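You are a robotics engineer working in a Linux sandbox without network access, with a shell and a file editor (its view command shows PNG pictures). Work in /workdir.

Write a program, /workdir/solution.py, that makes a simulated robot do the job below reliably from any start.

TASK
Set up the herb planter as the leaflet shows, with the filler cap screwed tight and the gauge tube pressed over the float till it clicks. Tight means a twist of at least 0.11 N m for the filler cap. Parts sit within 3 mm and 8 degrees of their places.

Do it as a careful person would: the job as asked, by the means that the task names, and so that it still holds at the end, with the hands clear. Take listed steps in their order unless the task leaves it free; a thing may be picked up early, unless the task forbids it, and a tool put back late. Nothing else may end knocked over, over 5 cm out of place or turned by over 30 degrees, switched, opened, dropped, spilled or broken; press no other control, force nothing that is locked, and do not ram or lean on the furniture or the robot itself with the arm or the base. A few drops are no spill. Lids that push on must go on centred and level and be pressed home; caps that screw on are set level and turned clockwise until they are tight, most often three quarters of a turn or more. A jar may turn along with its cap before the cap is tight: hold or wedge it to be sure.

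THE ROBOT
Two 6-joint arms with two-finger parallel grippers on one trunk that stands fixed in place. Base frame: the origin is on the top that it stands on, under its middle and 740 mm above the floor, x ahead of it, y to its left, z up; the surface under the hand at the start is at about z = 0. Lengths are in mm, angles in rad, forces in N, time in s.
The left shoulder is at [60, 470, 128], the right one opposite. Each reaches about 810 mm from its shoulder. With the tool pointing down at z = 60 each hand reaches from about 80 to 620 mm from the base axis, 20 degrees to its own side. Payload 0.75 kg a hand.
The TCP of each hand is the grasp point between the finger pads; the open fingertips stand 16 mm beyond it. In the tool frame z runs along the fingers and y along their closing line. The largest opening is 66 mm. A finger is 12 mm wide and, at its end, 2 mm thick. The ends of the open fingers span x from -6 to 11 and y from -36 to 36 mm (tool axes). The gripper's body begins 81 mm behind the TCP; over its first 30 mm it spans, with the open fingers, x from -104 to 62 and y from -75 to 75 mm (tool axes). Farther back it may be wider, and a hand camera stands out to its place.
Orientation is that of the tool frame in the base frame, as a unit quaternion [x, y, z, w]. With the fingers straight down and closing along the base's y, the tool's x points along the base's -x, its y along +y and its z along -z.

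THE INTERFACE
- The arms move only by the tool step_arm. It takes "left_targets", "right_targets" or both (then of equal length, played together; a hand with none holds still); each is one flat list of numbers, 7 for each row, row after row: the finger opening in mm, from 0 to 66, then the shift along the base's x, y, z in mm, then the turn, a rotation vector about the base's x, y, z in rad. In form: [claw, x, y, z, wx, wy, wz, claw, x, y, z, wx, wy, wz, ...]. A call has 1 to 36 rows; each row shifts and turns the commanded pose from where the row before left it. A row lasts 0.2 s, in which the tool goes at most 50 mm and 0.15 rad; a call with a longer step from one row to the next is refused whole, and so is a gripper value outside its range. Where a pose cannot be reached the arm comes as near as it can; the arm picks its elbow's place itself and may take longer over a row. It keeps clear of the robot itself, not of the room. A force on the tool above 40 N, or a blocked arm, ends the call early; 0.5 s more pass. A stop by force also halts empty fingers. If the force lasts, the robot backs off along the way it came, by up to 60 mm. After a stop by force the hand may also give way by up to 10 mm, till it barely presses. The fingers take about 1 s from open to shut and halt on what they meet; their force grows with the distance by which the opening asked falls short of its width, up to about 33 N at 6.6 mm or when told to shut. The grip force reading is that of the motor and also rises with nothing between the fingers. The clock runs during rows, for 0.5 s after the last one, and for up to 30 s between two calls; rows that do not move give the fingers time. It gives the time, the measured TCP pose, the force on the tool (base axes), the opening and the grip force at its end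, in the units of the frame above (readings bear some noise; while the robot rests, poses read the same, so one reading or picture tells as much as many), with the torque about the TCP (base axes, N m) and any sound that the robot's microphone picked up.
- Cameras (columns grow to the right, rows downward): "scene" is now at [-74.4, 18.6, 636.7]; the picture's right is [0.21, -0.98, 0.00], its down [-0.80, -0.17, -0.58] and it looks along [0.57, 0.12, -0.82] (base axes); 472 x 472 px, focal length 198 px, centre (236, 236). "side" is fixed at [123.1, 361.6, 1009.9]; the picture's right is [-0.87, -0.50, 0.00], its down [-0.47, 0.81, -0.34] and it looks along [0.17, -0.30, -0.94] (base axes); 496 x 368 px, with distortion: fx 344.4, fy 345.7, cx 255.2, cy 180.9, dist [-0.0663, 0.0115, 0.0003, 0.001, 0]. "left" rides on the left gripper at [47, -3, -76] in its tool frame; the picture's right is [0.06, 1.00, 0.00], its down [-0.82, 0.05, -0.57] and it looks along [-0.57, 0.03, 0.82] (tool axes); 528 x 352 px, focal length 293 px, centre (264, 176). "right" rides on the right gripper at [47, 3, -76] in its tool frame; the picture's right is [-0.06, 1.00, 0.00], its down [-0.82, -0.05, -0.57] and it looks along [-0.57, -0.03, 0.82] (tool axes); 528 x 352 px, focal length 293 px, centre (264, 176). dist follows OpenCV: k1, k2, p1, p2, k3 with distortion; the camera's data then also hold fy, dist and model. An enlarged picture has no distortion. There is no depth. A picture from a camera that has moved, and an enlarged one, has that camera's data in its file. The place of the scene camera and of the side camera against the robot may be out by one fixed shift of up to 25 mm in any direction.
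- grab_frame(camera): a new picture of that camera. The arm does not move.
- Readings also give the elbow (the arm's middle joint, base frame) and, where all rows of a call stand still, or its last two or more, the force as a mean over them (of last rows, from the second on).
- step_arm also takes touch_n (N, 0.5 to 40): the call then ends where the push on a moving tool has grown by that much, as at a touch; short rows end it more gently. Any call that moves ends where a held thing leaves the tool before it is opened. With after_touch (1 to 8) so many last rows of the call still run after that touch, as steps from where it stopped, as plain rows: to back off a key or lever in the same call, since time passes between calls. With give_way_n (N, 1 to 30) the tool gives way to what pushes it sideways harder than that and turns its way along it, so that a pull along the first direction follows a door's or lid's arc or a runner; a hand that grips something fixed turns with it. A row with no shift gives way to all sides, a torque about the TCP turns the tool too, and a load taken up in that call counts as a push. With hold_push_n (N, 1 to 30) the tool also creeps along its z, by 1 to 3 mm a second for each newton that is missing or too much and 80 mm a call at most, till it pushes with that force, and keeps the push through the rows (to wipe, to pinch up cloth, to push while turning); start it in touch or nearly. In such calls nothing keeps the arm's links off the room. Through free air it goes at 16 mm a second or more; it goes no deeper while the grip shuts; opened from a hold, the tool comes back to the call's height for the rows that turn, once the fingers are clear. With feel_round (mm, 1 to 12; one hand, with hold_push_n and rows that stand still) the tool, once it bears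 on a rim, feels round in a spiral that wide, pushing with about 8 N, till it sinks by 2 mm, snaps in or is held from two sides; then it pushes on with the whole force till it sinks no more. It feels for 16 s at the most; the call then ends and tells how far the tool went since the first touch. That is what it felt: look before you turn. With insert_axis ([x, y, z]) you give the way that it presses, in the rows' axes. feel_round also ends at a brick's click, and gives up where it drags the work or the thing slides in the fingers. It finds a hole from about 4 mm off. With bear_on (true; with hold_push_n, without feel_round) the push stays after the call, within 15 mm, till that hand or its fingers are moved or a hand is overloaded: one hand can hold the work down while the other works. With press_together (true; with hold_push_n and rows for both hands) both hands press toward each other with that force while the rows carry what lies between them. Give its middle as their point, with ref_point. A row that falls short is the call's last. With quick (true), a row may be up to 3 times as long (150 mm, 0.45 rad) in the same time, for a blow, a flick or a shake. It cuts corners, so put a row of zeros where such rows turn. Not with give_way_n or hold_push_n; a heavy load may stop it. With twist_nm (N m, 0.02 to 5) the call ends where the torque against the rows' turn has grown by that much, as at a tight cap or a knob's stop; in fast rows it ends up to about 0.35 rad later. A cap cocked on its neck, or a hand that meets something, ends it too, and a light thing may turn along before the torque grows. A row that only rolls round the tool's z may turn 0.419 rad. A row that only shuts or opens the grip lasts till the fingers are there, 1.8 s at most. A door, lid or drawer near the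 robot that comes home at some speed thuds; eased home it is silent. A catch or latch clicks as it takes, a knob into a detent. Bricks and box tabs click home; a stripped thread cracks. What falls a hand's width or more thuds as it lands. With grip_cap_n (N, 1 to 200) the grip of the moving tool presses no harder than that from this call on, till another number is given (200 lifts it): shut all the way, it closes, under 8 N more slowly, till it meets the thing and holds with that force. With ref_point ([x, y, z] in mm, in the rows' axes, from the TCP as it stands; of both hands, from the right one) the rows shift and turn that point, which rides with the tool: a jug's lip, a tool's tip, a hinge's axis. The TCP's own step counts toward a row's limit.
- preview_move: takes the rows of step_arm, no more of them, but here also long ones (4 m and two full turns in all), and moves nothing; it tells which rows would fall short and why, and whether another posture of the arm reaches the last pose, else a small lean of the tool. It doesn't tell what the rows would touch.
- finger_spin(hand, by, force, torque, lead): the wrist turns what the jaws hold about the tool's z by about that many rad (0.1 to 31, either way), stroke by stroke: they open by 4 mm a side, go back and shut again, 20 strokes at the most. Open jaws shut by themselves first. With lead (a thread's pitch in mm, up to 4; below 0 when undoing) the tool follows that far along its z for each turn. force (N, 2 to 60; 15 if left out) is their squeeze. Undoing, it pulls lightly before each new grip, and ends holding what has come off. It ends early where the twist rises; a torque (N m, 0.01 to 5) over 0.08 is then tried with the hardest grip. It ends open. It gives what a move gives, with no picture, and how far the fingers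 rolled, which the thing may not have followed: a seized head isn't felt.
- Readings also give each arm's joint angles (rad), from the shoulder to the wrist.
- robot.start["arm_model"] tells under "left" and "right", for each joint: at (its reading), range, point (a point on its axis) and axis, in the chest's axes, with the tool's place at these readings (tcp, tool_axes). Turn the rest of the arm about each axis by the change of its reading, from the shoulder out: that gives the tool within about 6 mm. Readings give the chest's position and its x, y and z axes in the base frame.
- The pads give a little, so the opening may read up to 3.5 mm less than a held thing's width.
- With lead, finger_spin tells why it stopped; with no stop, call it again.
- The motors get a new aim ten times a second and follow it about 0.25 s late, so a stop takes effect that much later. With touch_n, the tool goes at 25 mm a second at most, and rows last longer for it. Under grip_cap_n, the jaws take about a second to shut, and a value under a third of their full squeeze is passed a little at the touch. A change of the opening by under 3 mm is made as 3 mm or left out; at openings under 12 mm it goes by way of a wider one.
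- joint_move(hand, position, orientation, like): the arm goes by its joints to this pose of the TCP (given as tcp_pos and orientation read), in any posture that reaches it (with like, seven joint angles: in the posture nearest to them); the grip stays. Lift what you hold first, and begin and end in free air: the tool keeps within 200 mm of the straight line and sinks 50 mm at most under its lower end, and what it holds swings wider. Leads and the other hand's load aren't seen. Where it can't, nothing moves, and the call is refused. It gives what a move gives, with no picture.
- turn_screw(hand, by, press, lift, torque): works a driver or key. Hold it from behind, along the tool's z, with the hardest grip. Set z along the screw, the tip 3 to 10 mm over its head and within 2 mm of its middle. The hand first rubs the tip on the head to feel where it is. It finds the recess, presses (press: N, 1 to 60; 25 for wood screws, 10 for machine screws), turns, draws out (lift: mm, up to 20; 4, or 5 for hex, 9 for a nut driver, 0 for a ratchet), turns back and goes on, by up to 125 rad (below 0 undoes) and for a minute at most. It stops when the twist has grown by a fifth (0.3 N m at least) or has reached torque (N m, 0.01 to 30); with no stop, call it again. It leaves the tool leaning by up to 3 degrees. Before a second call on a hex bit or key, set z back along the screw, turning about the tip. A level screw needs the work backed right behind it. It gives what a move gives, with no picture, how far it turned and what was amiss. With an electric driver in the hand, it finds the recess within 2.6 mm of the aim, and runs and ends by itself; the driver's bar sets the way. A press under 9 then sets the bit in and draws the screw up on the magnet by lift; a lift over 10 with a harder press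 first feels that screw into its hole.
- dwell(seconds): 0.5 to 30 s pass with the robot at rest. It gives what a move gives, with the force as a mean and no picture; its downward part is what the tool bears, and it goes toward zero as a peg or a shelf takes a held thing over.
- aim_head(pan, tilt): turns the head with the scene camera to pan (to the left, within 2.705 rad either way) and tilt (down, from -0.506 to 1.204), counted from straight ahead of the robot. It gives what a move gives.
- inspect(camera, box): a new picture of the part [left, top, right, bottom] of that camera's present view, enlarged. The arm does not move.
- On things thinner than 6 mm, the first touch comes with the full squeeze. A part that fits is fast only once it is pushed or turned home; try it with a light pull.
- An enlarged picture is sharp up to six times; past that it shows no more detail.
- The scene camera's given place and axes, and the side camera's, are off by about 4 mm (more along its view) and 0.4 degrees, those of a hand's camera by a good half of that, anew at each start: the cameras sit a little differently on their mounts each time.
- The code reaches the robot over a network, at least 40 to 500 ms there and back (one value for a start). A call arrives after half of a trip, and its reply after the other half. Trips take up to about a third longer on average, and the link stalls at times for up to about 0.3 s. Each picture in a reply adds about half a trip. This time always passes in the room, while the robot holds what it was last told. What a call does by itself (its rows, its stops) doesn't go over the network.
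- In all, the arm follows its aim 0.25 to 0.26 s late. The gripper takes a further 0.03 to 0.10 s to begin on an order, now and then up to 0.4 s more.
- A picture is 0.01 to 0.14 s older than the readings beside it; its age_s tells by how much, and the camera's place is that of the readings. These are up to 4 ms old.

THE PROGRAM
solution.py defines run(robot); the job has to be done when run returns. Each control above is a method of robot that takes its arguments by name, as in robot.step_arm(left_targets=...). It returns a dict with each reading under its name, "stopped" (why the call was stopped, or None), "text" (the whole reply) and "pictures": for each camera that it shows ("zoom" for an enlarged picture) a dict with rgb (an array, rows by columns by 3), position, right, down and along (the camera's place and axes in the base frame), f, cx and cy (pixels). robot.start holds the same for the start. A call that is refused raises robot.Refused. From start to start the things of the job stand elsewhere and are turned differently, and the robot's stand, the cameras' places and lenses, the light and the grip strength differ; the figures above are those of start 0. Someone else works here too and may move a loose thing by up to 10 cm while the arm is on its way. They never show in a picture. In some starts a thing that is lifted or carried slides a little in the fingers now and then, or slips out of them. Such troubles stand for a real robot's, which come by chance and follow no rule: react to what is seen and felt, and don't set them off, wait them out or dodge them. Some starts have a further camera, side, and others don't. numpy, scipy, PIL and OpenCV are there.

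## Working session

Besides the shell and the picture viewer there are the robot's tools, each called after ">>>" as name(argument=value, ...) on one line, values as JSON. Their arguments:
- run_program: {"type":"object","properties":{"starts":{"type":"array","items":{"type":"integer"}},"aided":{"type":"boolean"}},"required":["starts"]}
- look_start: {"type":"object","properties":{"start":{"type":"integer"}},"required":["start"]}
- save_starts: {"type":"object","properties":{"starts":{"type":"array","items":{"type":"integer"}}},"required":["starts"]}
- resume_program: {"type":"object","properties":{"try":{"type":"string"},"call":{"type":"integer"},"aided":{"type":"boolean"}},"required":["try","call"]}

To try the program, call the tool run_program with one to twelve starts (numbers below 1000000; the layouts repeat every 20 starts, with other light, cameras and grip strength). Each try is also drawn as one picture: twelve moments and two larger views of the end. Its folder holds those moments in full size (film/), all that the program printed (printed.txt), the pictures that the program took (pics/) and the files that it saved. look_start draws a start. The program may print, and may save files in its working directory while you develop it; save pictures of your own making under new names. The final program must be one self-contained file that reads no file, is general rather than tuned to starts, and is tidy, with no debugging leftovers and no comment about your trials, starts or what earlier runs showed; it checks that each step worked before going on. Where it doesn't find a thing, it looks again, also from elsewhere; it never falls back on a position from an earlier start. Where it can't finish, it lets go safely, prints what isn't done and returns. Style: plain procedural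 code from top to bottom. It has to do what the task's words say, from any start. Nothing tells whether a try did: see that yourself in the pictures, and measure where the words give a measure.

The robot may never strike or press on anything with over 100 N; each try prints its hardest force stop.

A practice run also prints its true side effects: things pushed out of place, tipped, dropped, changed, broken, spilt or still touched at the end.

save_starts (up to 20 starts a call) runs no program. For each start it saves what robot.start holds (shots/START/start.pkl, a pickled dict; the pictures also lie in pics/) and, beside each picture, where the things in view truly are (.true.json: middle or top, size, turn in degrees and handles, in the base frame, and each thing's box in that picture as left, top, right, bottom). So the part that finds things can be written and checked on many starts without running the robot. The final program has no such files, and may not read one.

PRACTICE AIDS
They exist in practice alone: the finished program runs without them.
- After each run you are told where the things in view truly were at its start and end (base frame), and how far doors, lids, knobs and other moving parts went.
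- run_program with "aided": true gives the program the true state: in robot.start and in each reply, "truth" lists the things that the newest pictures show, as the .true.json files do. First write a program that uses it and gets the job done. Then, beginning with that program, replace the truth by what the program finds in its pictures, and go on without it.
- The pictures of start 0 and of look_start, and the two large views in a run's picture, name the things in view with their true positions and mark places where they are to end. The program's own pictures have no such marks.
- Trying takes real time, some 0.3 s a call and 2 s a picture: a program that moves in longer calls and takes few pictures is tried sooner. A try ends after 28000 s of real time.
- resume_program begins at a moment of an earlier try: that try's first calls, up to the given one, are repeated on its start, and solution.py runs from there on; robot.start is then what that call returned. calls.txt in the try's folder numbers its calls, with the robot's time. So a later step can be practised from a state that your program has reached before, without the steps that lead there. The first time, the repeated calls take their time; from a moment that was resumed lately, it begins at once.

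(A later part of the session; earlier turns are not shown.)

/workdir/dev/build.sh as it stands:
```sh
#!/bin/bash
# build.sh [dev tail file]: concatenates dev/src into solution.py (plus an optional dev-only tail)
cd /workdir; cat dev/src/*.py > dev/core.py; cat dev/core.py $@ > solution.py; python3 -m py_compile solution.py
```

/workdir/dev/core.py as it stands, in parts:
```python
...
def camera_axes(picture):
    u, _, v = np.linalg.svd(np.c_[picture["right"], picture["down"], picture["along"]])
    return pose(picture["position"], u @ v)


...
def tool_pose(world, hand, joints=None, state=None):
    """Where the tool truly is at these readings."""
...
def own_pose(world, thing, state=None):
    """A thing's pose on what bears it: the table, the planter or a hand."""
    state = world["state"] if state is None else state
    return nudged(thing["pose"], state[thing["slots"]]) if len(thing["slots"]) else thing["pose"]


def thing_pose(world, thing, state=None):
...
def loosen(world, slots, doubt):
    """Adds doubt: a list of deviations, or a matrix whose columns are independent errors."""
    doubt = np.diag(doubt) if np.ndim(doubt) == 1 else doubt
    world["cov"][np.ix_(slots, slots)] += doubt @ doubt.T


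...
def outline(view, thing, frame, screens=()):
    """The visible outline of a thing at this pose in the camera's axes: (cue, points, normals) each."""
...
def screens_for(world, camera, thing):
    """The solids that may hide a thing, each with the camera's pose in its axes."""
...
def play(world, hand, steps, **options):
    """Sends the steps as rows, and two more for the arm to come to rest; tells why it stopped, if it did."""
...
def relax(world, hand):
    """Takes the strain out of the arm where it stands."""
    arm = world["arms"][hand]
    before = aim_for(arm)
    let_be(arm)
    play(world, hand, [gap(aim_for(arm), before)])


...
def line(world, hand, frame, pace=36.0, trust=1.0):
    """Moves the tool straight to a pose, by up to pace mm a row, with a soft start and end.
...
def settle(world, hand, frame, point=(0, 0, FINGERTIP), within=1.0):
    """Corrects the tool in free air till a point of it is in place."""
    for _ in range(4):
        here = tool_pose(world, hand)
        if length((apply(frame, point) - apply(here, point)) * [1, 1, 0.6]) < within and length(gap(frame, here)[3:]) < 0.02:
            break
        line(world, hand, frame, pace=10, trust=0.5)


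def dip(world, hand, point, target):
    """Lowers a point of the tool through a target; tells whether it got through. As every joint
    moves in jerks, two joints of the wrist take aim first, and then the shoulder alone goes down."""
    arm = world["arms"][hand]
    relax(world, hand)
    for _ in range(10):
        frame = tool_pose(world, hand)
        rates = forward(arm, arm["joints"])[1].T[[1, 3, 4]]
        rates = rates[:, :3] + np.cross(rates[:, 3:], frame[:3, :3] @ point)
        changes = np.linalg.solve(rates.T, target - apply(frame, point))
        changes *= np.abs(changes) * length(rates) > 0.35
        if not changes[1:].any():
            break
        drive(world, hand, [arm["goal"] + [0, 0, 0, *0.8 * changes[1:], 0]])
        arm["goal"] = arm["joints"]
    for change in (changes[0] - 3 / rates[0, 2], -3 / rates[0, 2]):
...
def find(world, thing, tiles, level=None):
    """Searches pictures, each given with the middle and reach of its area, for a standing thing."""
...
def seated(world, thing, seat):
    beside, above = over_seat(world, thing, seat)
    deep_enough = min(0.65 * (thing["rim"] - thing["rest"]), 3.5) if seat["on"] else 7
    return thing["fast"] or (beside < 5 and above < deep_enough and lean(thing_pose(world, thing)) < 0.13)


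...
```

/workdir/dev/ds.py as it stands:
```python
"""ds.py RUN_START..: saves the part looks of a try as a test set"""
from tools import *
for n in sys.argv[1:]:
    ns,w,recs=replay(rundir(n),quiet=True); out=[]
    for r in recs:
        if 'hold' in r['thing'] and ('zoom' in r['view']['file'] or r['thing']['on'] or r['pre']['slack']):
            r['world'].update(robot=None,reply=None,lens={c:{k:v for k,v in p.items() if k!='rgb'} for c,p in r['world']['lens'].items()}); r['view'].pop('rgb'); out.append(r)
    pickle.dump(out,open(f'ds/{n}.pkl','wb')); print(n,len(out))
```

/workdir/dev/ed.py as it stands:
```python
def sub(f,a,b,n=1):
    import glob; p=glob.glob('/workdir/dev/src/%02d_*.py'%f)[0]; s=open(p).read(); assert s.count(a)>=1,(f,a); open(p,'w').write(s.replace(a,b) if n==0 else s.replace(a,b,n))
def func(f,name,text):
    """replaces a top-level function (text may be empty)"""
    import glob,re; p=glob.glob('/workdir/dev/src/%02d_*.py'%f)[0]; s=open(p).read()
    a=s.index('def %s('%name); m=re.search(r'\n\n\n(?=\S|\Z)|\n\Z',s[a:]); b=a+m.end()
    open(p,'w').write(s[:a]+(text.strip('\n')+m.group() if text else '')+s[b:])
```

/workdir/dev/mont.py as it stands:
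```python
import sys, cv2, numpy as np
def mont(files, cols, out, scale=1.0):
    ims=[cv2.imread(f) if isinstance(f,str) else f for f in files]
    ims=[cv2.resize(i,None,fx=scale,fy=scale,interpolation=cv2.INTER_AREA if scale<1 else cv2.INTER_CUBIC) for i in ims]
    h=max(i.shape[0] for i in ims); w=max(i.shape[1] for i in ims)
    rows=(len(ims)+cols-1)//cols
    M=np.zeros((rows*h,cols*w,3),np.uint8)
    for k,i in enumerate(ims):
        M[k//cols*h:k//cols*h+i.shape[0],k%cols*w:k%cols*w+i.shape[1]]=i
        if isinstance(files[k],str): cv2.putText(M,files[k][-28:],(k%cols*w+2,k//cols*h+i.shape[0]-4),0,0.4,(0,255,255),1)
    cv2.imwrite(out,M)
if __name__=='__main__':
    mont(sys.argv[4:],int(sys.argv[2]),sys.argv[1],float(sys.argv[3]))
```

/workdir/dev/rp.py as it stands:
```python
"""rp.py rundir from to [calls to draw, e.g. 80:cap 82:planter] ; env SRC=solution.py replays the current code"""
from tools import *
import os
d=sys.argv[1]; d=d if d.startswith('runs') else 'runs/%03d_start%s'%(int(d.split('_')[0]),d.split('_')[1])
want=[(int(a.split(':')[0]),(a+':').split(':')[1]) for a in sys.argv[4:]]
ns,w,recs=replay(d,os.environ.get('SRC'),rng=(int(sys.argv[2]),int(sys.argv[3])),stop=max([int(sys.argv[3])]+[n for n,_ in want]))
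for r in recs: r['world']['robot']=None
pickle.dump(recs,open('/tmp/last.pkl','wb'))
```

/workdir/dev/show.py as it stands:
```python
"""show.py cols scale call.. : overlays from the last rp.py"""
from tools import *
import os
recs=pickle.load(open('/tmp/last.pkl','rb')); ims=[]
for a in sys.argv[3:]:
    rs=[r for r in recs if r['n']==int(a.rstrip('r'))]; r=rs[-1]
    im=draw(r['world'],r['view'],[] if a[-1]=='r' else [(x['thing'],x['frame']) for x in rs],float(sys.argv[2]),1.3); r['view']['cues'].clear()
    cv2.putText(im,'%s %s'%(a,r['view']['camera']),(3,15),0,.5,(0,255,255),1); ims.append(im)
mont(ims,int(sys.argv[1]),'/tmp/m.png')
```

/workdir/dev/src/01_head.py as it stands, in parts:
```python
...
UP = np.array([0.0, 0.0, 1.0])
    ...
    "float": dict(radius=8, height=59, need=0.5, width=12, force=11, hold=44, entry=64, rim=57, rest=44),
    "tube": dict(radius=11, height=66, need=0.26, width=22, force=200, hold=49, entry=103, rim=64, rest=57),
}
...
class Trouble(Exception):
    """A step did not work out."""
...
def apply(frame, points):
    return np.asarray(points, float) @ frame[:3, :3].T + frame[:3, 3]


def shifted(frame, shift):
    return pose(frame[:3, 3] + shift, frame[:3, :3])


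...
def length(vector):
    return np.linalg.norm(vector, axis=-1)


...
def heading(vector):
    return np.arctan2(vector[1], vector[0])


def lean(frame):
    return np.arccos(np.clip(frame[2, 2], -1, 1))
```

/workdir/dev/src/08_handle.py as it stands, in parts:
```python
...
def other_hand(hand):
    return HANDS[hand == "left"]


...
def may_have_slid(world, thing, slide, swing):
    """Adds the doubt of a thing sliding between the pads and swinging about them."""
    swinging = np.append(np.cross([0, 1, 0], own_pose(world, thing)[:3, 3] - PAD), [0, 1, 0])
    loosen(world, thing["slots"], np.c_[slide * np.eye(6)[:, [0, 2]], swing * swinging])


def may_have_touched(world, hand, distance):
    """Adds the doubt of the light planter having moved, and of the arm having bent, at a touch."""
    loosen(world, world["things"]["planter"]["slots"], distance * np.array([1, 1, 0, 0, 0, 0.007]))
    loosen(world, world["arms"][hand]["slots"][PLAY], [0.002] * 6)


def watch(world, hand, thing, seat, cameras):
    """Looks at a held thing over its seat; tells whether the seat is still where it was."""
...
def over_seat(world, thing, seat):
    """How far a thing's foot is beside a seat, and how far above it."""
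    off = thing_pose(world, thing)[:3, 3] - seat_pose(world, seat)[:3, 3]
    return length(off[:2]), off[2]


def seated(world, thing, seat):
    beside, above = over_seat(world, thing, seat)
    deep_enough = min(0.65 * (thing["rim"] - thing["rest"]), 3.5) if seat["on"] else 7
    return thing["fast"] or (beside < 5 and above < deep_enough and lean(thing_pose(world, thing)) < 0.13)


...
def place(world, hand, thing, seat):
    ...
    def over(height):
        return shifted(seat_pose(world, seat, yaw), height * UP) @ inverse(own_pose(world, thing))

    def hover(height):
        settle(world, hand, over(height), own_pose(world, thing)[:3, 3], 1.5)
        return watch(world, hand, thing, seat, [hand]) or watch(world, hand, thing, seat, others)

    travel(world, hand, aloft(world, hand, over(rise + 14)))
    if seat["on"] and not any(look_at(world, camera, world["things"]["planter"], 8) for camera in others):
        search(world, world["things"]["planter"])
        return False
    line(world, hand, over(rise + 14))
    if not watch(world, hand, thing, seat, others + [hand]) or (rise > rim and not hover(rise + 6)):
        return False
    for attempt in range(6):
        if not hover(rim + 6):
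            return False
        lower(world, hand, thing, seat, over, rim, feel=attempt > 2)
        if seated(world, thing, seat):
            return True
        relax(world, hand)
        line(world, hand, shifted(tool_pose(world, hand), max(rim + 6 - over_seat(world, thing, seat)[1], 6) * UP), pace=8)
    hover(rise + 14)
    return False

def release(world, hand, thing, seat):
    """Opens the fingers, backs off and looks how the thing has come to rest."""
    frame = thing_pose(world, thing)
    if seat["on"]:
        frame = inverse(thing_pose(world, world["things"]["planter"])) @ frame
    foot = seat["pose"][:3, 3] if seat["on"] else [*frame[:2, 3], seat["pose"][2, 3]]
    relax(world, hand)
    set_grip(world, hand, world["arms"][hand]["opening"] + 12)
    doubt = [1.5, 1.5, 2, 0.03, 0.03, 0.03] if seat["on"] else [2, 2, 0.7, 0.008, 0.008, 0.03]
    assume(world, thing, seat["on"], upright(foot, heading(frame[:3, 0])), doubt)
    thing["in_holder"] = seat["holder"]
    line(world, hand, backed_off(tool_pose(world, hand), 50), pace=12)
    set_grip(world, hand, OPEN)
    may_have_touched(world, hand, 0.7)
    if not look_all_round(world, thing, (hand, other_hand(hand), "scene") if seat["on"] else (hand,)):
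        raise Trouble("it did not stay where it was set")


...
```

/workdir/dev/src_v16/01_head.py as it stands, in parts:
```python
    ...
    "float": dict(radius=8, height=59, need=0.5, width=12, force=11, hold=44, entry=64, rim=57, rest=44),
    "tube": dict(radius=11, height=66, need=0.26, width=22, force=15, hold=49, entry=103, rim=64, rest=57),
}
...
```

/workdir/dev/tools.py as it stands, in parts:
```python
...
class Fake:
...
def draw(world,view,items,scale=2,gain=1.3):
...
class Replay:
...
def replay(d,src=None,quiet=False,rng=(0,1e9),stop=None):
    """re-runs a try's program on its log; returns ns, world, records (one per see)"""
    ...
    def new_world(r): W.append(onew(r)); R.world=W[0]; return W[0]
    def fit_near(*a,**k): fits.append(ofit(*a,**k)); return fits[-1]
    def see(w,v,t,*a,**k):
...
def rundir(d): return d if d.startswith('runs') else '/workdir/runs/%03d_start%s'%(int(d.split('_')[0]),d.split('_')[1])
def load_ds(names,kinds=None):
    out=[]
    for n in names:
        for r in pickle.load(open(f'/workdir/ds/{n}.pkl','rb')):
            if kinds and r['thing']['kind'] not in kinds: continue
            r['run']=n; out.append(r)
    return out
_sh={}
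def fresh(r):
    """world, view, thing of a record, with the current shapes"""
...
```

```bash
cd /workdir; for s in 119 117 112; do echo $s; awk '/## place .* tube planter/{p=1} /## release/{p=0} p' runs/020_start$s/trace.txt | grep -E "==|feel|snap" | uniq | sed -E 's/== tube [a-z]* //; s/stopped in row . \([a-z ]*\)//' | cut -c1-50 | grep -B1 -A1 feel | tr '\n' ' ' | sed 's/--/\n/g'; echo; done; for s in 113 117 112 120; do grep -B9 "askew" runs/020_start$s/trace.txt | grep -E "cap" | sed -E 's/pl [^|]*\| //' | cut -c1-100 | tail -4; echo; done
```

```text
119
634 OUT beside 2.7 above 8.0 lean 0.3 636 !! feel   641 OUT beside 10.8 above 8.4 lean 2.0 653 OUT beside 0.4 above 7.8 lean 1.2 655 !! feel   660 IN beside 1.1 above 1.5 lean 0.9 
 760 OUT beside 2.1 above 8.1 lean 1.4 762 !! feel   767 OUT beside 10.5 above 7.9 lean 1.2 789 OUT beside 1.5 above 8.2 lean 1.0 791 !! feel   796 OUT beside 2.7 above 6.2 lean 2.2 818 OUT beside 2.5 above 6.9 lean 0.4 820 !! feel   825 OUT beside 6.3 above 2.4 lean 1.1 
117
261 OUT beside 0.6 above 8.7 lean 0.3 263 !! feel   268 IN beside 1.5 above 2.6 lean 1.6 
 387 OUT beside 1.2 above 8.7 lean 1.3 389 !! feel   394 OUT beside 7.2 above 8.9 lean 8.7 414 OUT beside 1.0 above 9.0 lean 1.7 416 !! feel   421 OUT beside 13.2 above 8.7 lean 0.4 436 OUT beside 1.4 above 8.6 lean 0.6 438 !! feel   443 OUT beside 10.4 above 8.6 lean 0.6 
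112
487 OUT beside 1.3 above 8.5 lean 0.4 489 !! feel   494 OUT beside 4.6 above 9.0 lean 3.9 515 OUT beside 2.4 above 8.6 lean 1.8 517 !! feel   522 OUT beside 5.8 above 8.8 lean 7.1 536 OUT beside 1.2 above 8.5 lean 1.1 538 !! feel   543 OUT beside 5.7 above 8.7 lean 0.6 
 700 OUT beside 0.9 above 6.6 lean 0.4 702 !! feel   707 IN beside 0.7 above 1.7 lean 6.4 
 780 OUT beside 1.6 above 8.6 lean 0.4 782 !! feel  : it sank and bears again, or is held 787 IN beside 0.3 above 1.8 lean 0.1 
 880 OUT beside 1.9 above 8.5 lean 1.2 882 !! feel  : it sank and bears again, or is held 887 IN beside 0.6 above 2.2 lean 3.5 
317 l: cap 0.60 s1 0.2 z65.7 l0.8 at(-0.5 2.0) err(-2 5 -0) t1 |
317 == cap left OUT beside 2.1 above 3.3 lean 0.8
317 == cap left OUT beside 2.1 above 3.3 lean 0.8
321 l: cap 0.66 s0 0.1 z69.9 l0.2 at(-0.7 -0.7) err(-3 5 -1) t0 |

128 s: NO cap - 0.0 |
130 l: cap 0.79 s2 0.3 z83.9 l0.3 at(-1.1 0.5) err(11 0 0) t0 |
131 r: cap 0.83 s1 0.0 z83.9 l0.3 at(-1.1 0.7) err(11 0 0) t0 |
135 r: cap 0.79 s1 0.1 z72.2 l0.1 at(0.7 -0.4) err(11 1 0) t0 |

383 s: NO cap 0.64 s-1 0.0 |
385 l: cap 0.62 s0 0.2 z79.4 l0.2 at(0.7 0.1) err(-0 -2 1) t1 |
386 r: cap 0.86 s1 0.0 z79.5 l0.2 at(0.6 0.2) err(-0 -2 1) t1 |
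388 r: cap 0.84 s1 0.0 z74.3 l0.2 at(0.4 -0.0) err(-0 -2 0) t1 |

285 s: NO cap 0.53 s-1 0.0 |
287 r: cap 0.51 s1 0.3 z79.5 l0.4 at(1.1 1.1) err(7 1 -0) t0 |
288 l: cap 0.93 s2 0.2 z79.7 l0.4 at(0.9 0.9) err(7 1 -0) t0 |
292 l: cap 0.93 s1 0.1 z72.4 l0.1 at(-1.0 -0.7) err(8 1 1) t1 |
```

```bash
cd /workdir/dev; python3 - <<'E'
from ed import *
func(5,'dip','')
sub(1,'width=22, force=200,','width=22, force=15,')
func(8,'lower','''
def feel_for(world, hand, thing, seat):
    """Feels round for the opening with a thing that bears on its rim, and looks where it has got to."""
    relax(world, hand)
    play(world, hand, [], hold_push_n=4, feel_round=4, insert_axis=[0, 0, -1])
    may_have_touched(world, hand, 2.0)
    may_have_slid(world, thing, 2.0, 0.03 + lean(thing_pose(world, thing)))
    watch(world, hand, thing, seat, ["scene", other_hand(hand), hand])
''')
s=open('src/08_handle.py').read()
a=s.index('    for attempt in range(6):\n'); b=s.index('def release(')
s=s[:a]+'''    for _ in range(4):
        if not hover(max(rim, min(rise, 20)) + 6):
            return False
        if seat["on"] and thing["kind"] == "cap" and np.pi - lean(own_pose(world, thing)) > 0.08:
            raise Trouble("it sits askew in the fingers")
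        for height in [rim - 6, -1] if rim > 9 else [-1]:
            line(world, hand, over(height), pace=4, trust=0)
            if over_seat(world, thing, seat)[1] > rim - 2:
                break
        may_have_touched(world, hand, 0.7)
        watch(world, hand, thing, seat, [other_hand(hand), hand])
        if rim and not seated(world, thing, seat) and over_seat(world, thing, seat)[0] < 2.5:
            feel_for(world, hand, thing, seat)
        if seated(world, thing, seat):
            return True
        relax(world, hand)
        line(world, hand, shifted(tool_pose(world, hand), max(rim + 6 - over_seat(world, thing, seat)[1], 6) * UP), pace=8)
    hover(rise + 14)
    return False


'''+s[b:]
open('src/08_handle.py','w').write(s)
E
cd ..; grep -A22 "## press_home" runs/019_start1{09,20}/trace.txt | grep -E "tube|!!" | sed -E 's/pl [^|]*\| //; s/^runs.*txt.//' | cut -c1-100; grep -c "" /dev/null; for d in runs/01[89]_*; do awk '/## press_home/{a=$1} /snap/{if(a)printf "%s ", $1-a; else printf "pre "}' $d/trace.txt; done
```

```text
597 ## press_home right tube planter
601 l: tube 0.76 s4 0.6 z58.3 l0.7 at(0.6 0.1) err(3 1 1) t1 |
602 r: tube 0.78 s6 0.3 z58.3 l0.5 at(-0.1 0.1) err(3 2 1) t1 |
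605 l: tube 0.72 s3 0.8 z58.0 l0.1 at(0.0 -0.0) err(3 2 1) t0 |
606 r: tube 0.76 s6 0.2 z58.2 l0.0 at(-0.9 -0.2) err(3 2 1) t0 |
609 l: tube 0.71 s4 0.5 z58.2 l0.5 at(0.5 -0.5) err(3 1 1) t0 |
610 r: tube 0.77 s6 0.3 z58.5 l0.3 at(-0.6 -0.6) err(2 2 2) t0 |
613 l: tube 0.72 s3 1.1 z57.9 l0.5 at(0.6 -0.1) err(2 1 1) t1 |
614 r: tube 0.77 s7 0.3 z57.9 l0.5 at(-0.1 -0.1) err(2 2 1) t1 |
615 !!  snap 
615 ## release right tube planter
621 r: tube 0.74 s2 1.7 z56.3 l0.6 at(-1.4 0.5) err(3 2 0) t0 |
622 l: tube 0.76 s6 1.3 z57.3 l0.3 at(-0.8 0.1) err(3 2 1) t0 |
623 s: tube 0.59 s6 0.4 z57.3 l0.4 at(-0.4 0.1) err(3 1 1) t0 |
702 ## press_home left tube planter
706 r: tube 0.74 s6 2.5 z57.8 l2.6 at(-0.5 -0.1) err(8 2 1) t2 |
707 l: tube 0.74 s3 0.3 z57.7 l2.6 at(-0.9 0.1) err(7 2 1) t2 |
710 r: tube 0.79 s3 1.0 z57.8 l0.6 at(-1.2 -0.1) err(7 2 1) t1 |
711 l: tube 0.74 s3 0.3 z57.8 l0.3 at(-1.5 -0.0) err(7 2 1) t1 |
714 r: tube 0.83 s3 0.9 z57.7 l0.4 at(-1.0 -0.2) err(8 2 1) t1 |
715 l: tube 0.74 s3 0.2 z57.8 l0.2 at(-1.5 -0.0) err(8 2 1) t1 |
718 r: tube 0.75 s3 0.9 z57.5 l0.5 at(-1.2 -0.0) err(7 1 1) t1 |
719 l: tube 0.74 s3 0.3 z57.5 l0.2 at(-1.6 -0.0) err(7 2 0) t1 |
722 r: tube 0.76 s3 0.9 z57.6 l0.1 at(-1.0 -0.1) err(8 2 1) t1 |
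723 l: tube 0.73 s3 0.2 z57.6 l0.3 at(-1.4 -0.0) err(8 2 1) t1 |
724 !!  snap 
724 ## release left tube planter
730 l: tube 0.67 s3 2.1 z55.7 l0.4 at(-0.8 -1.5) err(8 2 -0) t0 |
731 r: tube 0.78 s16 1.8 z56.9 l0.1 at(-0.0 -0.6) err(7 2 1) t0 |
732 s: tube 0.55 s6 0.4 z56.8 l0.2 at(0.3 -0.6) err(7 2 1) t0 |
0
26 26 26 22 22 26 18 26 22 18 22 18 18 18 18 26 14 26 26 22 
```

```bash
cd /workdir/dev; python3 - <<'E'
from ed import *
sub(8,'[rim - 6, -1] if rim > 9 else [-1]','[rim - 5, -1] if rim > 6 else [-1]')
sub(8,'[1] > rim - 2:','[1] > rim - 1.5:')
sub(8,'''    return thing["fast"] or (beside < 5 and above < deep_enough and lean(thing_pose(world, thing)) < 0.13)
''','''    level_enough = 0.22 if seat["on"] and thing["kind"] == "tube" else 0.13
    return thing["fast"] or (beside < 5 and above < deep_enough and lean(thing_pose(world, thing)) < level_enough)
''')
E
cd ..; dev/build.sh dev/log.py; for s in 019_start119 019_start117 019_start120 018_start105 018_start118; do echo $s; grep -E " s([6-9][0-9]|[0-9]{3,})\b" runs/$s/trace.txt | cut -c1-140 | head -24; done
```

```text
019_start119
294 r: pl 0.87 s118/0.90 s41 7.1 |
295 r: pl 0.92 s63/0.72 s31 9.5 | orangeM 0.85 s7 1.9 z68.7 l0.7 at(0.2 -0.9) err(-4 0 -0) t0 |
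301 r: NO pl 0.93 s188/0.94 s64 0.0 |
328 r: pl 0.84 s189/0.83 s26 8.7 |
335 r: NO pl 0.90 s161/0.96 s77 0.0 |
363 r: NO pl 0.95 s367/0.97 s87 0.0 |
472 r: NO pl 0.87 s221/0.88 s81 0.0 |
482 r: pl 0.81 s98/0.88 s59 9.7 |
483 r: NO pl 0.73 s329/0.64 s-1 0.0 | cloche 2 0.56 s2 1.8 z59.9 l0.7 at(-9.5 -0.6) err(-3 0 -0) t0 |
494 r: pl 0.87 s88/0.86 s28 7.3 |
508 r: NO pl 0.81 s367/0.80 s61 0.0 | cloche 2 0.49 s0 1.0 z57.0 l0.2 at(-3.8 -0.6) err(-3 1 -2) t0 |
516 r: pl 0.89 s73/0.89 s31 5.2 | cloche 2 0.50 s22 2.6 z55.6 l1.3 at(-0.5 -0.8) err(-4 -4 -0) t0 |
570 r: pl 0.87 s174/0.87 s55 8.4 |
571 r: pl 0.80 s66/0.82 s13 5.4 | cloche 3 0.82 s4 1.4 z91.2 l0.6 at(-3.9 1.5) err(-3 0 0) t0 |
649 r: pl 0.84 s150/0.84 s41 7.9 |
650 r: pl 0.83 s71/0.83 s13 5.2 | float 0.70 s7 1.5 z78.9 l0.1 at(-2.2 -1.2) err(-4 -0 1) t0 |
713 r: pl 0.87 s105/0.86 s31 7.0 |
722 r: pl 0.82 s60/0.78 s13 2.8 | tube 0.53 s17 5.1 z62.7 l0.8 at(1.9 2.5) err(-3 1 -1) t2 |
771 r: pl 0.78 s61/0.78 s12 4.1 | orangeM 0.88 s36/0.80 s2 2.5 z54.8 l2.8 at(-1.5 -0.1) err(-4 0 -1) t0 |
775 r: pl 0.82 s114/0.82 s47 6.2 | blueM 0.90 s6 0.3 z55.8 l0.6 at(0.9 0.6) err(-6 -5 -0) t0 |
783 r: pl 0.79 s112/0.77 s25 5.3 | NO cloche 1 0.52 s40 0.0 |
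787 r: pl 0.82 s324/0.81 s39 5.9 | NO cloche 2 0.53 s35 0.0 |
019_start117
4 s: NO pl 0.96 s166/0.97 s126 0.0 |
53 s: pl 0.90 s257/0.74 s4 1.7 | NO cap  0.0 |
131 l: NO pl 0.84 s196/0.64 s-1 0.0 | cap 0.55 s1 3.2 z56.5 l0.4 at(-0.1 -0.3) err(13 0 -0) t0 |
333 l: pl 0.94 s35/0.94 s5 1.8 | blueM 0.93 s77/0.93 s0 1.5 z55.6 l0.4 at(0.7 0.3) err(11 1 -0) t0 |
374 l: pl 0.88 s22 0.8 | yellowM 0.85 s79/0.95 s0 1.2 z70.7 l0.8 at(7.0 -5.7) err(11 1 1) t1 |
019_start120
597 r: pl 0.82 s64/0.85 s4 2.3 | float 0.90 s3 1.1 z43.8 l0.5 at(-0.3 -0.1) err(8 1 -1) t1 |
658 r: NO pl 0.66 s60 0.0 |
674 r: pl 0.85 s62/0.86 s9 3.4 | tube 0.69 s4 5.9 z64.2 l4.0 at(2.5 2.4) err(8 2 0) t3 |
685 r: NO pl 0.63 s63 0.0 |
743 r: NO pl 0.58 s120 0.0 | blueM 0.86 s7 0.3 z55.6 l0.2 at(-0.3 0.3) err(8 2 -0) t0 |
751 r: NO pl 0.61 s77 0.0 | cloche 1 0.52 s24 1.5 z55.4 l3.8 at(-0.7 4.1) err(6 1 -1) t0 |
755 r: NO pl 0.65 s251 0.0 | cloche 2 0.59 s12 1.1 z55.4 l2.9 at(-0.9 1.8) err(7 1 -1) t0 |
018_start105
326 l: pl 0.76 s54/0.74 s9 2.5 | blueM 0.81 s109/0.86 s2 5.5 z53.4 l1.3 at(6.8 1.4) err(6 0 -3) t0 |
329 l: blueM 0.92 s149/0.92 s1 5.4 z85.7 l0.9 at(1.5 0.1) err(3 -1 1) t1 |
344 l: pl 0.77 s4 0.7 | blueM 0.76 s69/0.83 s5 7.8 z53.1 l2.8 at(6.7 2.3) err(9 0 -3) t0 |
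347 l: blueM 0.82 s164/0.81 s2 7.7 z86.0 l0.2 at(-0.2 1.4) err(4 0 1) t0 |
362 l: pl 0.76 s3 1.2 | blueM 0.79 s105/0.86 s4 6.3 z53.6 l1.9 at(5.2 1.8) err(7 -0 -2) t0 |
365 l: blueM 0.90 s138/0.90 s1 6.1 z84.9 l0.4 at(-1.9 0.8) err(3 -0 1) t1 |
380 l: pl 0.78 s3 0.7 | blueM 0.79 s95/0.85 s4 6.3 z53.7 l2.2 at(5.2 1.4) err(8 1 -2) t0 |
383 l: blueM 0.77 s86/0.79 s1 6.2 z86.8 l0.4 at(-1.3 -0.6) err(4 -1 1) t0 |
398 l: pl 0.81 s5 0.8 | blueM 0.92 s63/0.93 s0 1.2 z56.8 l0.5 at(0.3 -0.2) err(4 -0 1) t0 |
018_start118
4 s: NO pl 0.98 s94/0.98 s72 0.0 |
261 l: pl 0.88 s80/0.88 s2 2.3 | orangeM 0.87 s139/0.87 s0 1.7 z70.3 l2.2 at(7.9 -7.0) err(1 0 0) t2 |
373 l: pl 0.92 s2 0.4 | yellowM 0.88 s72/0.91 s0 2.5 z56.3 l0.5 at(2.0 0.2) err(1 -1 0) t2 |
```

```bash
cd /workdir; cat > dev/a.py <<'E'
from tools import *
ims=[]
for d in ('19_117','18_118','19_119','19_104'):
    d=rundir(d); R=Replay(d); w=new_world(Fake(R.start)); V=[dict(R.log[i][2]['pictures']['zoom'],rgb=cv2.imread(R.files[i-2])[:,:,::-1].copy(),camera='scene',cues={}) for i in (2,3)]
    t=w['things']['planter']; oa=absorb
    def ab(w,c,t,f,*a):
        r=oa(w,c,t,f,*a); P=camera_axes(w['lens']['scene'])@f['frame']; print('%.2f s%.0f'%(f['support'],f['surprise']),P[:3,3],np.degrees(P[:2,2]),np.degrees(heading(P[:3,0])).round(1),'scene',w['state'][60:66]*[1,1,1,57,57,57]); ims.append(draw(w,V[0] if first else V[1],[(t,f['frame'])],1)); return r
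    core.absorb=ab; first=True
    find(w,t,[(V[0],np.array([350,80]),260)],0); first=False; see(w,V[1],t); print()
mont(ims[:6],3,'/tmp/m.png')
E
python3 dev/a.py; head -38 runs/019_start119/trace.txt | sed -E 's/ z[-0-9.]+ l[0-9.]+ err\([^)]*\) t[0-9]+//g' | cut -c1-200 | grep -v "s:$"
```

```text
0.87 s19 [377.73  84.8   -9.38] [ 2.01 -0.32] -102.1 scene [-3.31  0.58 -4.7  -0.33 -1.83  0.01]
0.96 s166 [377.11  84.47  -8.23] [0.48 0.32] -102.5 scene [-3.31  0.58 -4.7  -0.33 -1.83  0.01]
0.97 s126 [377.08  84.46  -8.2 ] [0.48 0.33] -102.5 scene [-3.31  0.58 -4.7  -0.33 -1.83  0.01]

0.89 s3 [328.38   1.5    0.52] [ 0.7  -0.26] -96.9 scene [-1.12  0.42 -5.11 -0.24 -0.64  0.  ]
0.98 s94 [328.37   1.46   0.72] [-0.49  0.03] -97.1 scene [-1.12  0.42 -5.11 -0.24 -0.64  0.  ]
0.98 s72 [328.38   1.46   0.72] [-0.49  0.03] -97.1 scene [-1.12  0.42 -5.11 -0.24 -0.64  0.  ]

0.94 s2 [420.69  95.19  -9.06] [-0.07  0.48] 80.0 scene [ 0.11 -0.79  8.96  0.45  0.06 -0.01]
0.93 s1 [421.08  95.17  -9.59] [-0.08  0.4 ] 80.0 scene [ 0.09 -0.73  9.41  0.41  0.07 -0.01]

0.99 s3 [291.92 145.13 -14.68] [0.38 0.59] -162.1 scene [-0.67 -0.97 11.19  0.53 -0.37 -0.01]
0.99 s5 [291.13 144.93 -13.81] [0.37 0.61] -162.1 scene [-0.61 -1.03 10.49  0.58 -0.37 -0.01]


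4 s: pl 0.93 s1 0.4 |
11 l: pl 0.94 s2 16.7 |
13 l: pl 0.94 s3 2.8 |
15 l: pl 0.93 s1 0.9 |
17 l: orangeP 0.91 s4 4.5 | orangeM 0.89 s3 0.5 | blueP 0.89 s2 0.4 | yellowP 0.93 s4 0.4 | yellowM 0.86 s2 0.8 |
19 l: orangeP 0.88 s4 1.5 | orangeM 0.90 s3 0.4 | blueP 0.93 s5 0.2 | blueM 0.96 s6 1.0 | yellowP 0.78 s2 0.3 | yellowM 0.82 s3 0.2 |
21 l: pl 0.97 s5 1.5 | orangeP 0.92 s11 1.1 | orangeM 0.81 s2 0.4 | blueP 0.88 s4 0.2 | blueM 0.88 s6 0.6 | yellowP 0.79 s3 0.1 | yellowM 0.93 s3 0.1 |
23 l: pl 0.80 s14 6.8 | orangeP 0.73 s2 0.1 | blueP 0.64 s5 0.2 | blueM 0.88 s1 0.1 | yellowP 0.77 s4 0.0 | left 0.97 s9 1.3 |
25 r: pl 0.82 s1 7.7 |
27 r: pl 0.87 s3 3.8 | cloche 2 0.56 s16 1.6 |
29 r: pl 0.80 s5 3.9 |
31 r: pl 0.74 s16 2.9 | cap 0.86 s10 2.0 | NO float 0.46 s-1 0.0 | cloche 1 0.69 s33/0.70 s1 3.3 | cloche 2 0.67 s4 3.4 | cloche 3 0.65 s3 1.0 |
33 r: pl 0.70 s16 2.4 | float 0.65 s8 1.4 | tube 0.38 s3 0.7 | cloche 1 0.65 s15 2.1 | cloche 2 0.68 s9 0.9 | cloche 3 0.67 s1 0.3 |
35 r: pl 0.90 s8 2.9 | cap 0.71 s4 1.3 | NO float 0.38 s-1 0.0 | tube 0.32 s3 0.4 | cloche 1 0.49 s5 0.6 | cloche 2 0.69 s3 0.3 | NO cloche 3 0.46 s-1 0.0 |
37 r: NO pl 0.58 s-1 0.0 | tube 0.46 s5 4.8 | cloche 1 0.59 s3 0.9 | cloche 2 0.79 s1 0.3 | cloche 3 0.72 s2 0.4 | NO right 0.97 s33 0.0 |
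37 ## grasp right cap
40 r: cap 0.78 s8 2.3 |
42 r: cap 0.78 s2 0.2 |
44 r: cap 0.81 s2 0.3 |
47 r: cap 0.82 s2 1.0 |
47 ## place right cap None
51 s: NO cap  0.0 |
52 l: NO cap  0.0 |
53 r: cap 0.45 s2 0.4 |
55 r: cap 0.48 s2 0.4 |
57 l: NO cap  0.0 |
58 r: NO cap 0.38 s-1 0.0 |
59 l: NO cap  0.0 |
60 r: NO cap 0.37 s-1 0.0 |
60 == cap right IN beside 0.7 above 1.7 lean 0.2
60 ## release right cap None
```

```bash
cd /workdir; grep -E "^[0-9]+ r: (NO )?pl" runs/019_start119/trace.txt | awk '$1>37 && $1<420' | sed -E 's/\|.*//; s/ r://; s/pl //' | tr '\n' ';'; python3 dev/rp.py 19_119 284 301 | cut -c1-150; python3 dev/show.py 3 0.9 37 284 294 295 301 31
```

```text
86 0.85 s9 2.9 ;87 0.91 s3 0.3 ;93 0.86 s1 0.5 ;94 0.89 s1 0.1 ;99 0.88 s2 0.2 ;106 0.85 s1 0.0 ;111 0.85 s1 0.1 ;118 0.85 s1 0.1 ;123 0.87 s2 0.1 ;130 0.87 s1 0.1 ;137 0.90 s2 0.1 ;142 0.88 s1 0.1 ;148 0.92 s1 0.0 ;155 0.90 s1 0.1 ;173 0.94 s1 0.1 ;174 0.93 s2 0.0 ;180 0.89 s1 0.2 ;181 0.92 s2 0.2 ;189 0.89 s2 0.1 ;208 0.91 s2 0.0 ;209 0.89 s8 0.1 ;215 0.96 s4 0.0 ;216 0.93 s1 0.1 ;222 0.95 s2 0.6 ;223 0.92 s2 0.1 ;231 0.92 s1 0.1 ;250 0.87 s2 0.1 ;251 0.89 s3 0.0 ;258 0.95 s1 0.1 ;259 0.98 s2 0.0 ;267 0.94 s2 0.1 ;285 0.95 s1 0.0 ;286 0.95 s2 0.0 ;294 0.87 s118/0.90 s41 7.1 ;295 0.92 s63/0.72 s31 9.5 ;301 NO 0.93 s188/0.94 s64 0.0 ;302 0.92 s13 6.4 ;310 0.71 s11 1.1 ;328 0.84 s189/0.83 s26 8.7 ;329 0.91 s21 2.3 ;335 NO 0.90 s161/0.96 s77 0.0 ;336 0.96 s2 2.1 ;344 0.98 s2 0.7 ;363 NO 0.95 s367/0.97 s87 0.0 ;364 0.97 s2 1.2 ;370 0.94 s3 0.2 ;371 0.97 s1 0.2 ;379 0.97 s2 0.4 ;400 0.70 s0 0.1 ;404 0.70 s1 0.4 ;407 0.66 s1 0.1 ;411 0.73 s1 0.6 ;418 0.70 s0 0.1 ;
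284 scene: planter 0.95 s1 0.0mm | orangeM 0.92 s1 1.0mm | z80.7 l0.6 at [-104.3   37. ] err [-3.4  0.2  0.7] tilt 1
285 right: planter 0.95 s1 0.0mm |
286 right: planter 0.95 s2 0.0mm | orangeM 0.93 s9 0.9mm | z81.3 l0.6 at [-104.4   37.6] err [-3.9  0.2  1.3] tilt 1
287 left: planter 0.94 s10 0.5mm | orangeM 0.89 s16 0.2mm | z81.3 l0.5 at [-104.4   37.6] err [-3.8  0.3  1.3] tilt 1
292 left: planter 0.95 s5 0.4mm | orangeM 0.91 s7 0.3mm | z76.5 l0.4 at [-105.2   37.9] err [-3.3  0.9  0.5] tilt 0
294 right: planter 0.87 s118/0.90 s41 7.1mm |
295 right: planter 0.92 s63/0.72 s31 9.5mm | orangeM 0.85 s7 1.9mm | z68.7 l0.7 at [-104.8   36.1] err [-4.5  0.5 -0.3] tilt 0
296 left: planter 0.95 s11 1.8mm | orangeM 0.89 s20 1.3mm | z69.5 l1.9 at [-107.7   35.8] err [-4.7 -0.8  0.5] tilt 0
299 scene: planter 0.93 s1 0.9mm |
300 scene: planter 0.95 s3 0.0mm | orangeM 0.88 s3 2.2mm | z56.6 l2.4 at [-104.9   37.5] err [-4.2  0.2  0.5] tilt 3
301 right: NO planter 0.93 s188/0.94 s64 0.0mm |
END diverged at 301 inspect of 301

skips 0
```

View /tmp/m.png

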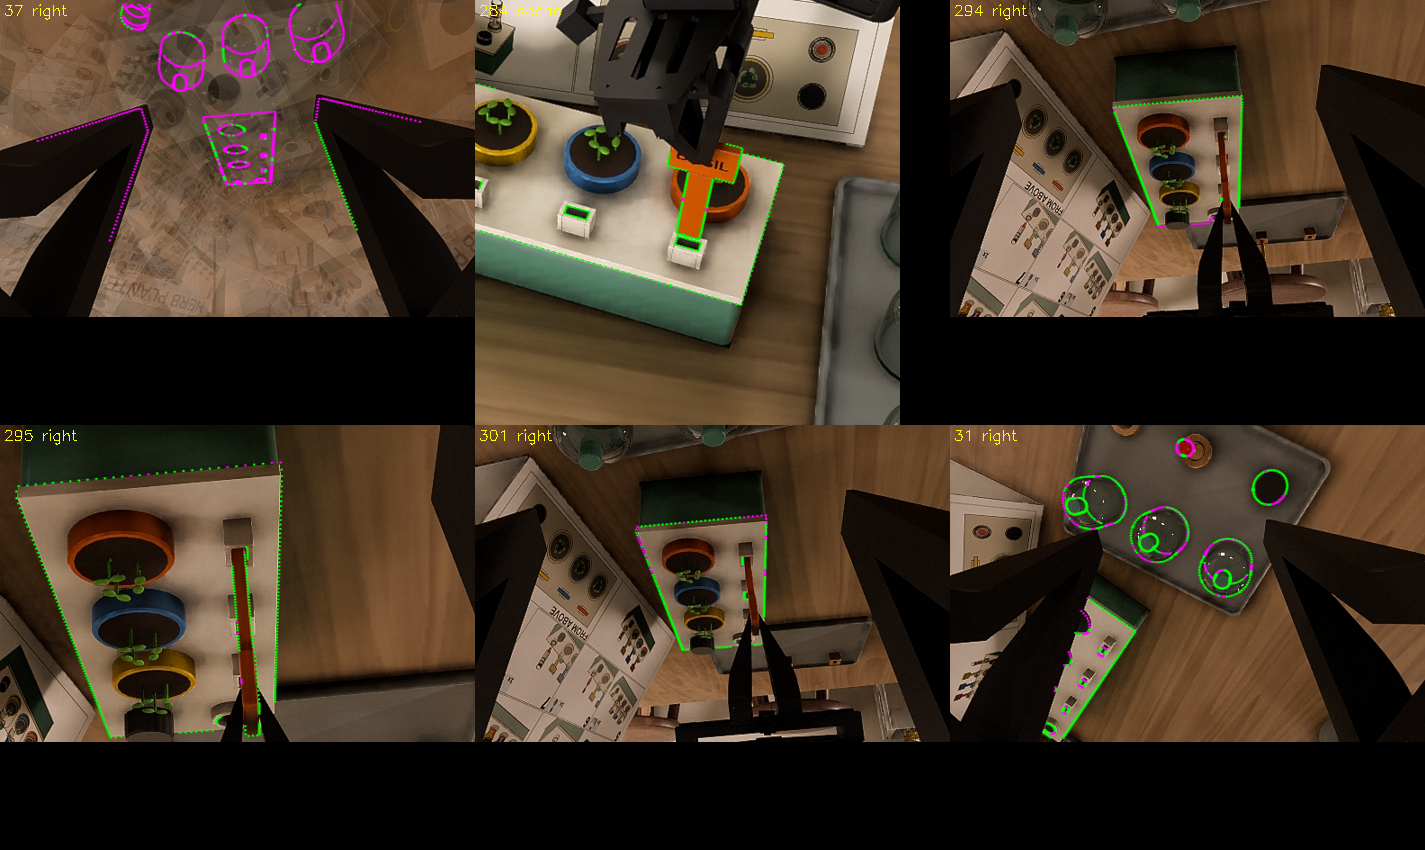

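```bash
cd /workdir; cat > dev/mkp.py <<'E'
"""mkp.py RUN..: planter looks as a test set; also the part looks (ds.py)"""
from tools import *
for n in sys.argv[1:]:
    ns,w,recs=replay(rundir(n),quiet=True); P=[];out=[]
    for r in recs:
        r['world'].update(robot=None,reply=None,lens={c:{k:v for k,v in p.items() if k!='rgb'} for c,p in r['world']['lens'].items()}); r['view'].pop('rgb')
        if r['thing']['kind']=='planter' and r['ok'] and r['fit']['surprise']<15: P.append(r)
        if 'hold' in r['thing'] and ('zoom' in r['view']['file'] or r['thing']['on'] or r['pre']['slack']): out.append(r)
    pickle.dump(P[:8]+P[8::5],open(f'ds/p_{n}.pkl','wb')); pickle.dump(out,open(f'ds/{n}.pkl','wb')); print(n,len(P),len(out))
E
cat > dev/evp.py <<'E'
"""evp.py 'code'..: planter fits from a shifted prior; counts wrong locks"""
from tools import *
from multiprocessing import Pool
R=[]
for f in sorted(glob.glob('ds/p_*.pkl')):
    for r in pickle.load(open(f,'rb')): r['run']=f[5:-4]; R.append(r)
core.borne_out=lambda *a,**k: True
def one(i):
    r=R[i]; n=len(r['world']['state']); r['pre']=dict(state=r['world']['state'],cov=np.zeros((n,n))); w,v,t=fresh(r); rng=np.random.default_rng(i); c=v['camera']
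    loosen(w,t['slots'],[1.5,1.5,.5,.003,.003,.01]); w['state'][t['slots']]+=rng.normal(size=6)*[2,2,0,0,0,.01]
    f=core.fit_near(w,v,t,8); key=('scene' if c=='scene' else 'far' if w['arms'][c]['parked'] else 'near')
    if not f: return key,0,0,r['run']+':%d'%r['n']
    P=np.vstack([x[1] for x in outline(v,t,r['frame'],screens_for(w,c,t))])
    return key,f['support'],length(apply(f['frame'],P)-apply(r['frame'],P)).mean(),r['run']+':%d'%r['n']
if __name__=='__main__':
    for code in sys.argv[1:]:
        print('#',code[:150]); exec(code); import tools; tools._sh.clear()
        with Pool(2) as p: O=p.map(one,range(len(R)))
        for k in ('scene','far','near'):
            o=[x for x in O if x[0]==k]; s=np.array([x[1] for x in o]); e=np.array([x[2] for x in o])
            print(k,len(o),'support q2 %.2f q10 %.2f med %.2f'%tuple(np.percentile(s,[2,10,50])),'err med %.2f >1.5: %d >3: %d'%(np.median(e),(e>1.5).sum(),(e>3).sum()),*['%s=%.2f/%.0f'%(x[3],x[1],x[2]) for x in sorted(o,key=lambda x:-x[2])[:4]])
E
time (python3 dev/mkp.py 19_{102,106,109,113,116,119} & python3 dev/mkp.py 19_{104,108,112,114,117,120}; wait) 2>&1 | grep -v -e END -e '^$' | tr '\n' ';'
```

```text
Traceback (most recent call last):;  File "/workdir/dev/mkp.py", line 2, in <module>;    from tools import *;  File "/workdir/dev/tools.py", line 6, in <module>;    if os.path.exists('/tmp/m.png'): os.remove('/tmp/m.png');                                     ~~~~~~~~~^^^^^^^^^^^^^^;FileNotFoundError: [Errno 2] No such file or directory: '/tmp/m.png';19_104 240 238;19_108 251 218;19_112 258 224;19_114 253 256;19_117 294 256;19_120 234 265;
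real	7m20.611s
user	7m25.538s
sys	0m5.974s
```

```bash
cd /workdir; time (python3 dev/mkp.py 19_{102,106,109} & python3 dev/mkp.py 19_{116,119,113}; wait) 2>&1 | grep -v -e END -e '^$' | tr '\n' ';'
```

```text
19_102 246 258;19_106 259 230;19_109 250 218;19_116 241 242;19_119 234 270;19_113 429 449;
real	5m1.403s
user	8m34.434s
sys	0m4.260s
```

```bash
cd /workdir; time python3 dev/evp.py "os_=core.shape" "import tools;CUES['deck']=((0,.3,.7),14,0,.11,CUES['white'][4]);tools.shape=lambda k,c=None: os_(k,c)+([piece(block(145.05,56.05,DECK),'deck','glass',samples=160)] if k=='planter' else [])" "CUES['white']=((0,.3,.7),24,0,.11,lambda r,g,b:(b>.5*r)&(r>.8*g)&(b>20))" "tools.shape=os_"
```

```text
# os_=core.shape
scene 224 support q2 0.73 q10 0.81 med 0.93 err med 0.47 >1.5: 12 >3: 4 19_113:272=0.91/4 19_113:170=0.72/3 19_113:340=0.85/3 19_113:308=0.89/3
far 239 support q2 0.66 q10 0.72 med 0.83 err med 0.63 >1.5: 36 >3: 7 19_109:604=0.45/8 19_117:23=0.67/8 19_106:651=0.49/5 19_119:310=0.92/5
near 258 support q2 0.53 q10 0.69 med 0.90 err med 0.21 >1.5: 26 >3: 12 19_119:411=0.48/21 19_113:459=0.65/9 19_108:492=0.61/8 19_119:587=0.78/6
# import tools;CUES['deck']=((0,.3,.7),14,0,.11,CUES['white'][4]);tools.shape=lambda k,c=None: os_(k,c)+([piece(block(145.05,56.05,DECK),'deck','glass',
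scene 224 support q2 0.62 q10 0.68 med 0.84 err med 0.49 >1.5: 8 >3: 1 19_116:124=0.40/14 19_117:52=0.95/3 19_120:753=0.64/3 19_104:300=0.86/2
far 239 support q2 0.60 q10 0.65 med 0.77 err med 0.62 >1.5: 38 >3: 8 19_109:604=0.49/10 19_109:549=0.47/8 19_119:746=0.80/5 19_119:310=0.94/5
near 258 support q2 0.52 q10 0.72 med 0.88 err med 0.27 >1.5: 26 >3: 16 19_119:411=0.58/23 19_113:459=0.72/9 19_108:492=0.70/8 19_119:587=0.82/6
# CUES['white']=((0,.3,.7),24,0,.11,lambda r,g,b:(b>.5*r)&(r>.8*g)&(b>20))
scene 224 support q2 0.62 q10 0.69 med 0.84 err med 0.51 >1.5: 10 >3: 2 19_116:124=0.40/14 19_114:566=0.47/5 19_117:52=0.96/3 19_120:753=0.64/2
far 239 support q2 0.60 q10 0.66 med 0.78 err med 0.63 >1.5: 41 >3: 9 19_109:604=0.50/10 19_109:549=0.47/8 19_120:240=0.66/7 19_119:746=0.80/5
near 258 support q2 0.53 q10 0.71 med 0.88 err med 0.25 >1.5: 26 >3: 15 19_119:411=0.59/23 19_108:492=0.70/8 19_119:587=0.84/6 19_120:530=0.73/5
# tools.shape=os_
scene 224 support q2 0.73 q10 0.81 med 0.94 err med 0.47 >1.5: 11 >3: 3 19_113:272=0.91/4 19_113:170=0.72/3 19_113:308=0.90/3 19_120:753=0.72/2
far 239 support q2 0.67 q10 0.74 med 0.84 err med 0.63 >1.5: 39 >3: 7 19_109:604=0.44/8 19_120:240=0.75/7 19_119:746=0.80/5 19_116:695=0.75/5
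near 258 support q2 0.55 q10 0.70 med 0.91 err med 0.21 >1.5: 25 >3: 12 19_119:411=0.51/23 19_108:492=0.60/8 19_113:459=0.65/8 19_119:587=0.81/6
real	2m9.145s
user	4m4.685s
sys	0m8.779s
```

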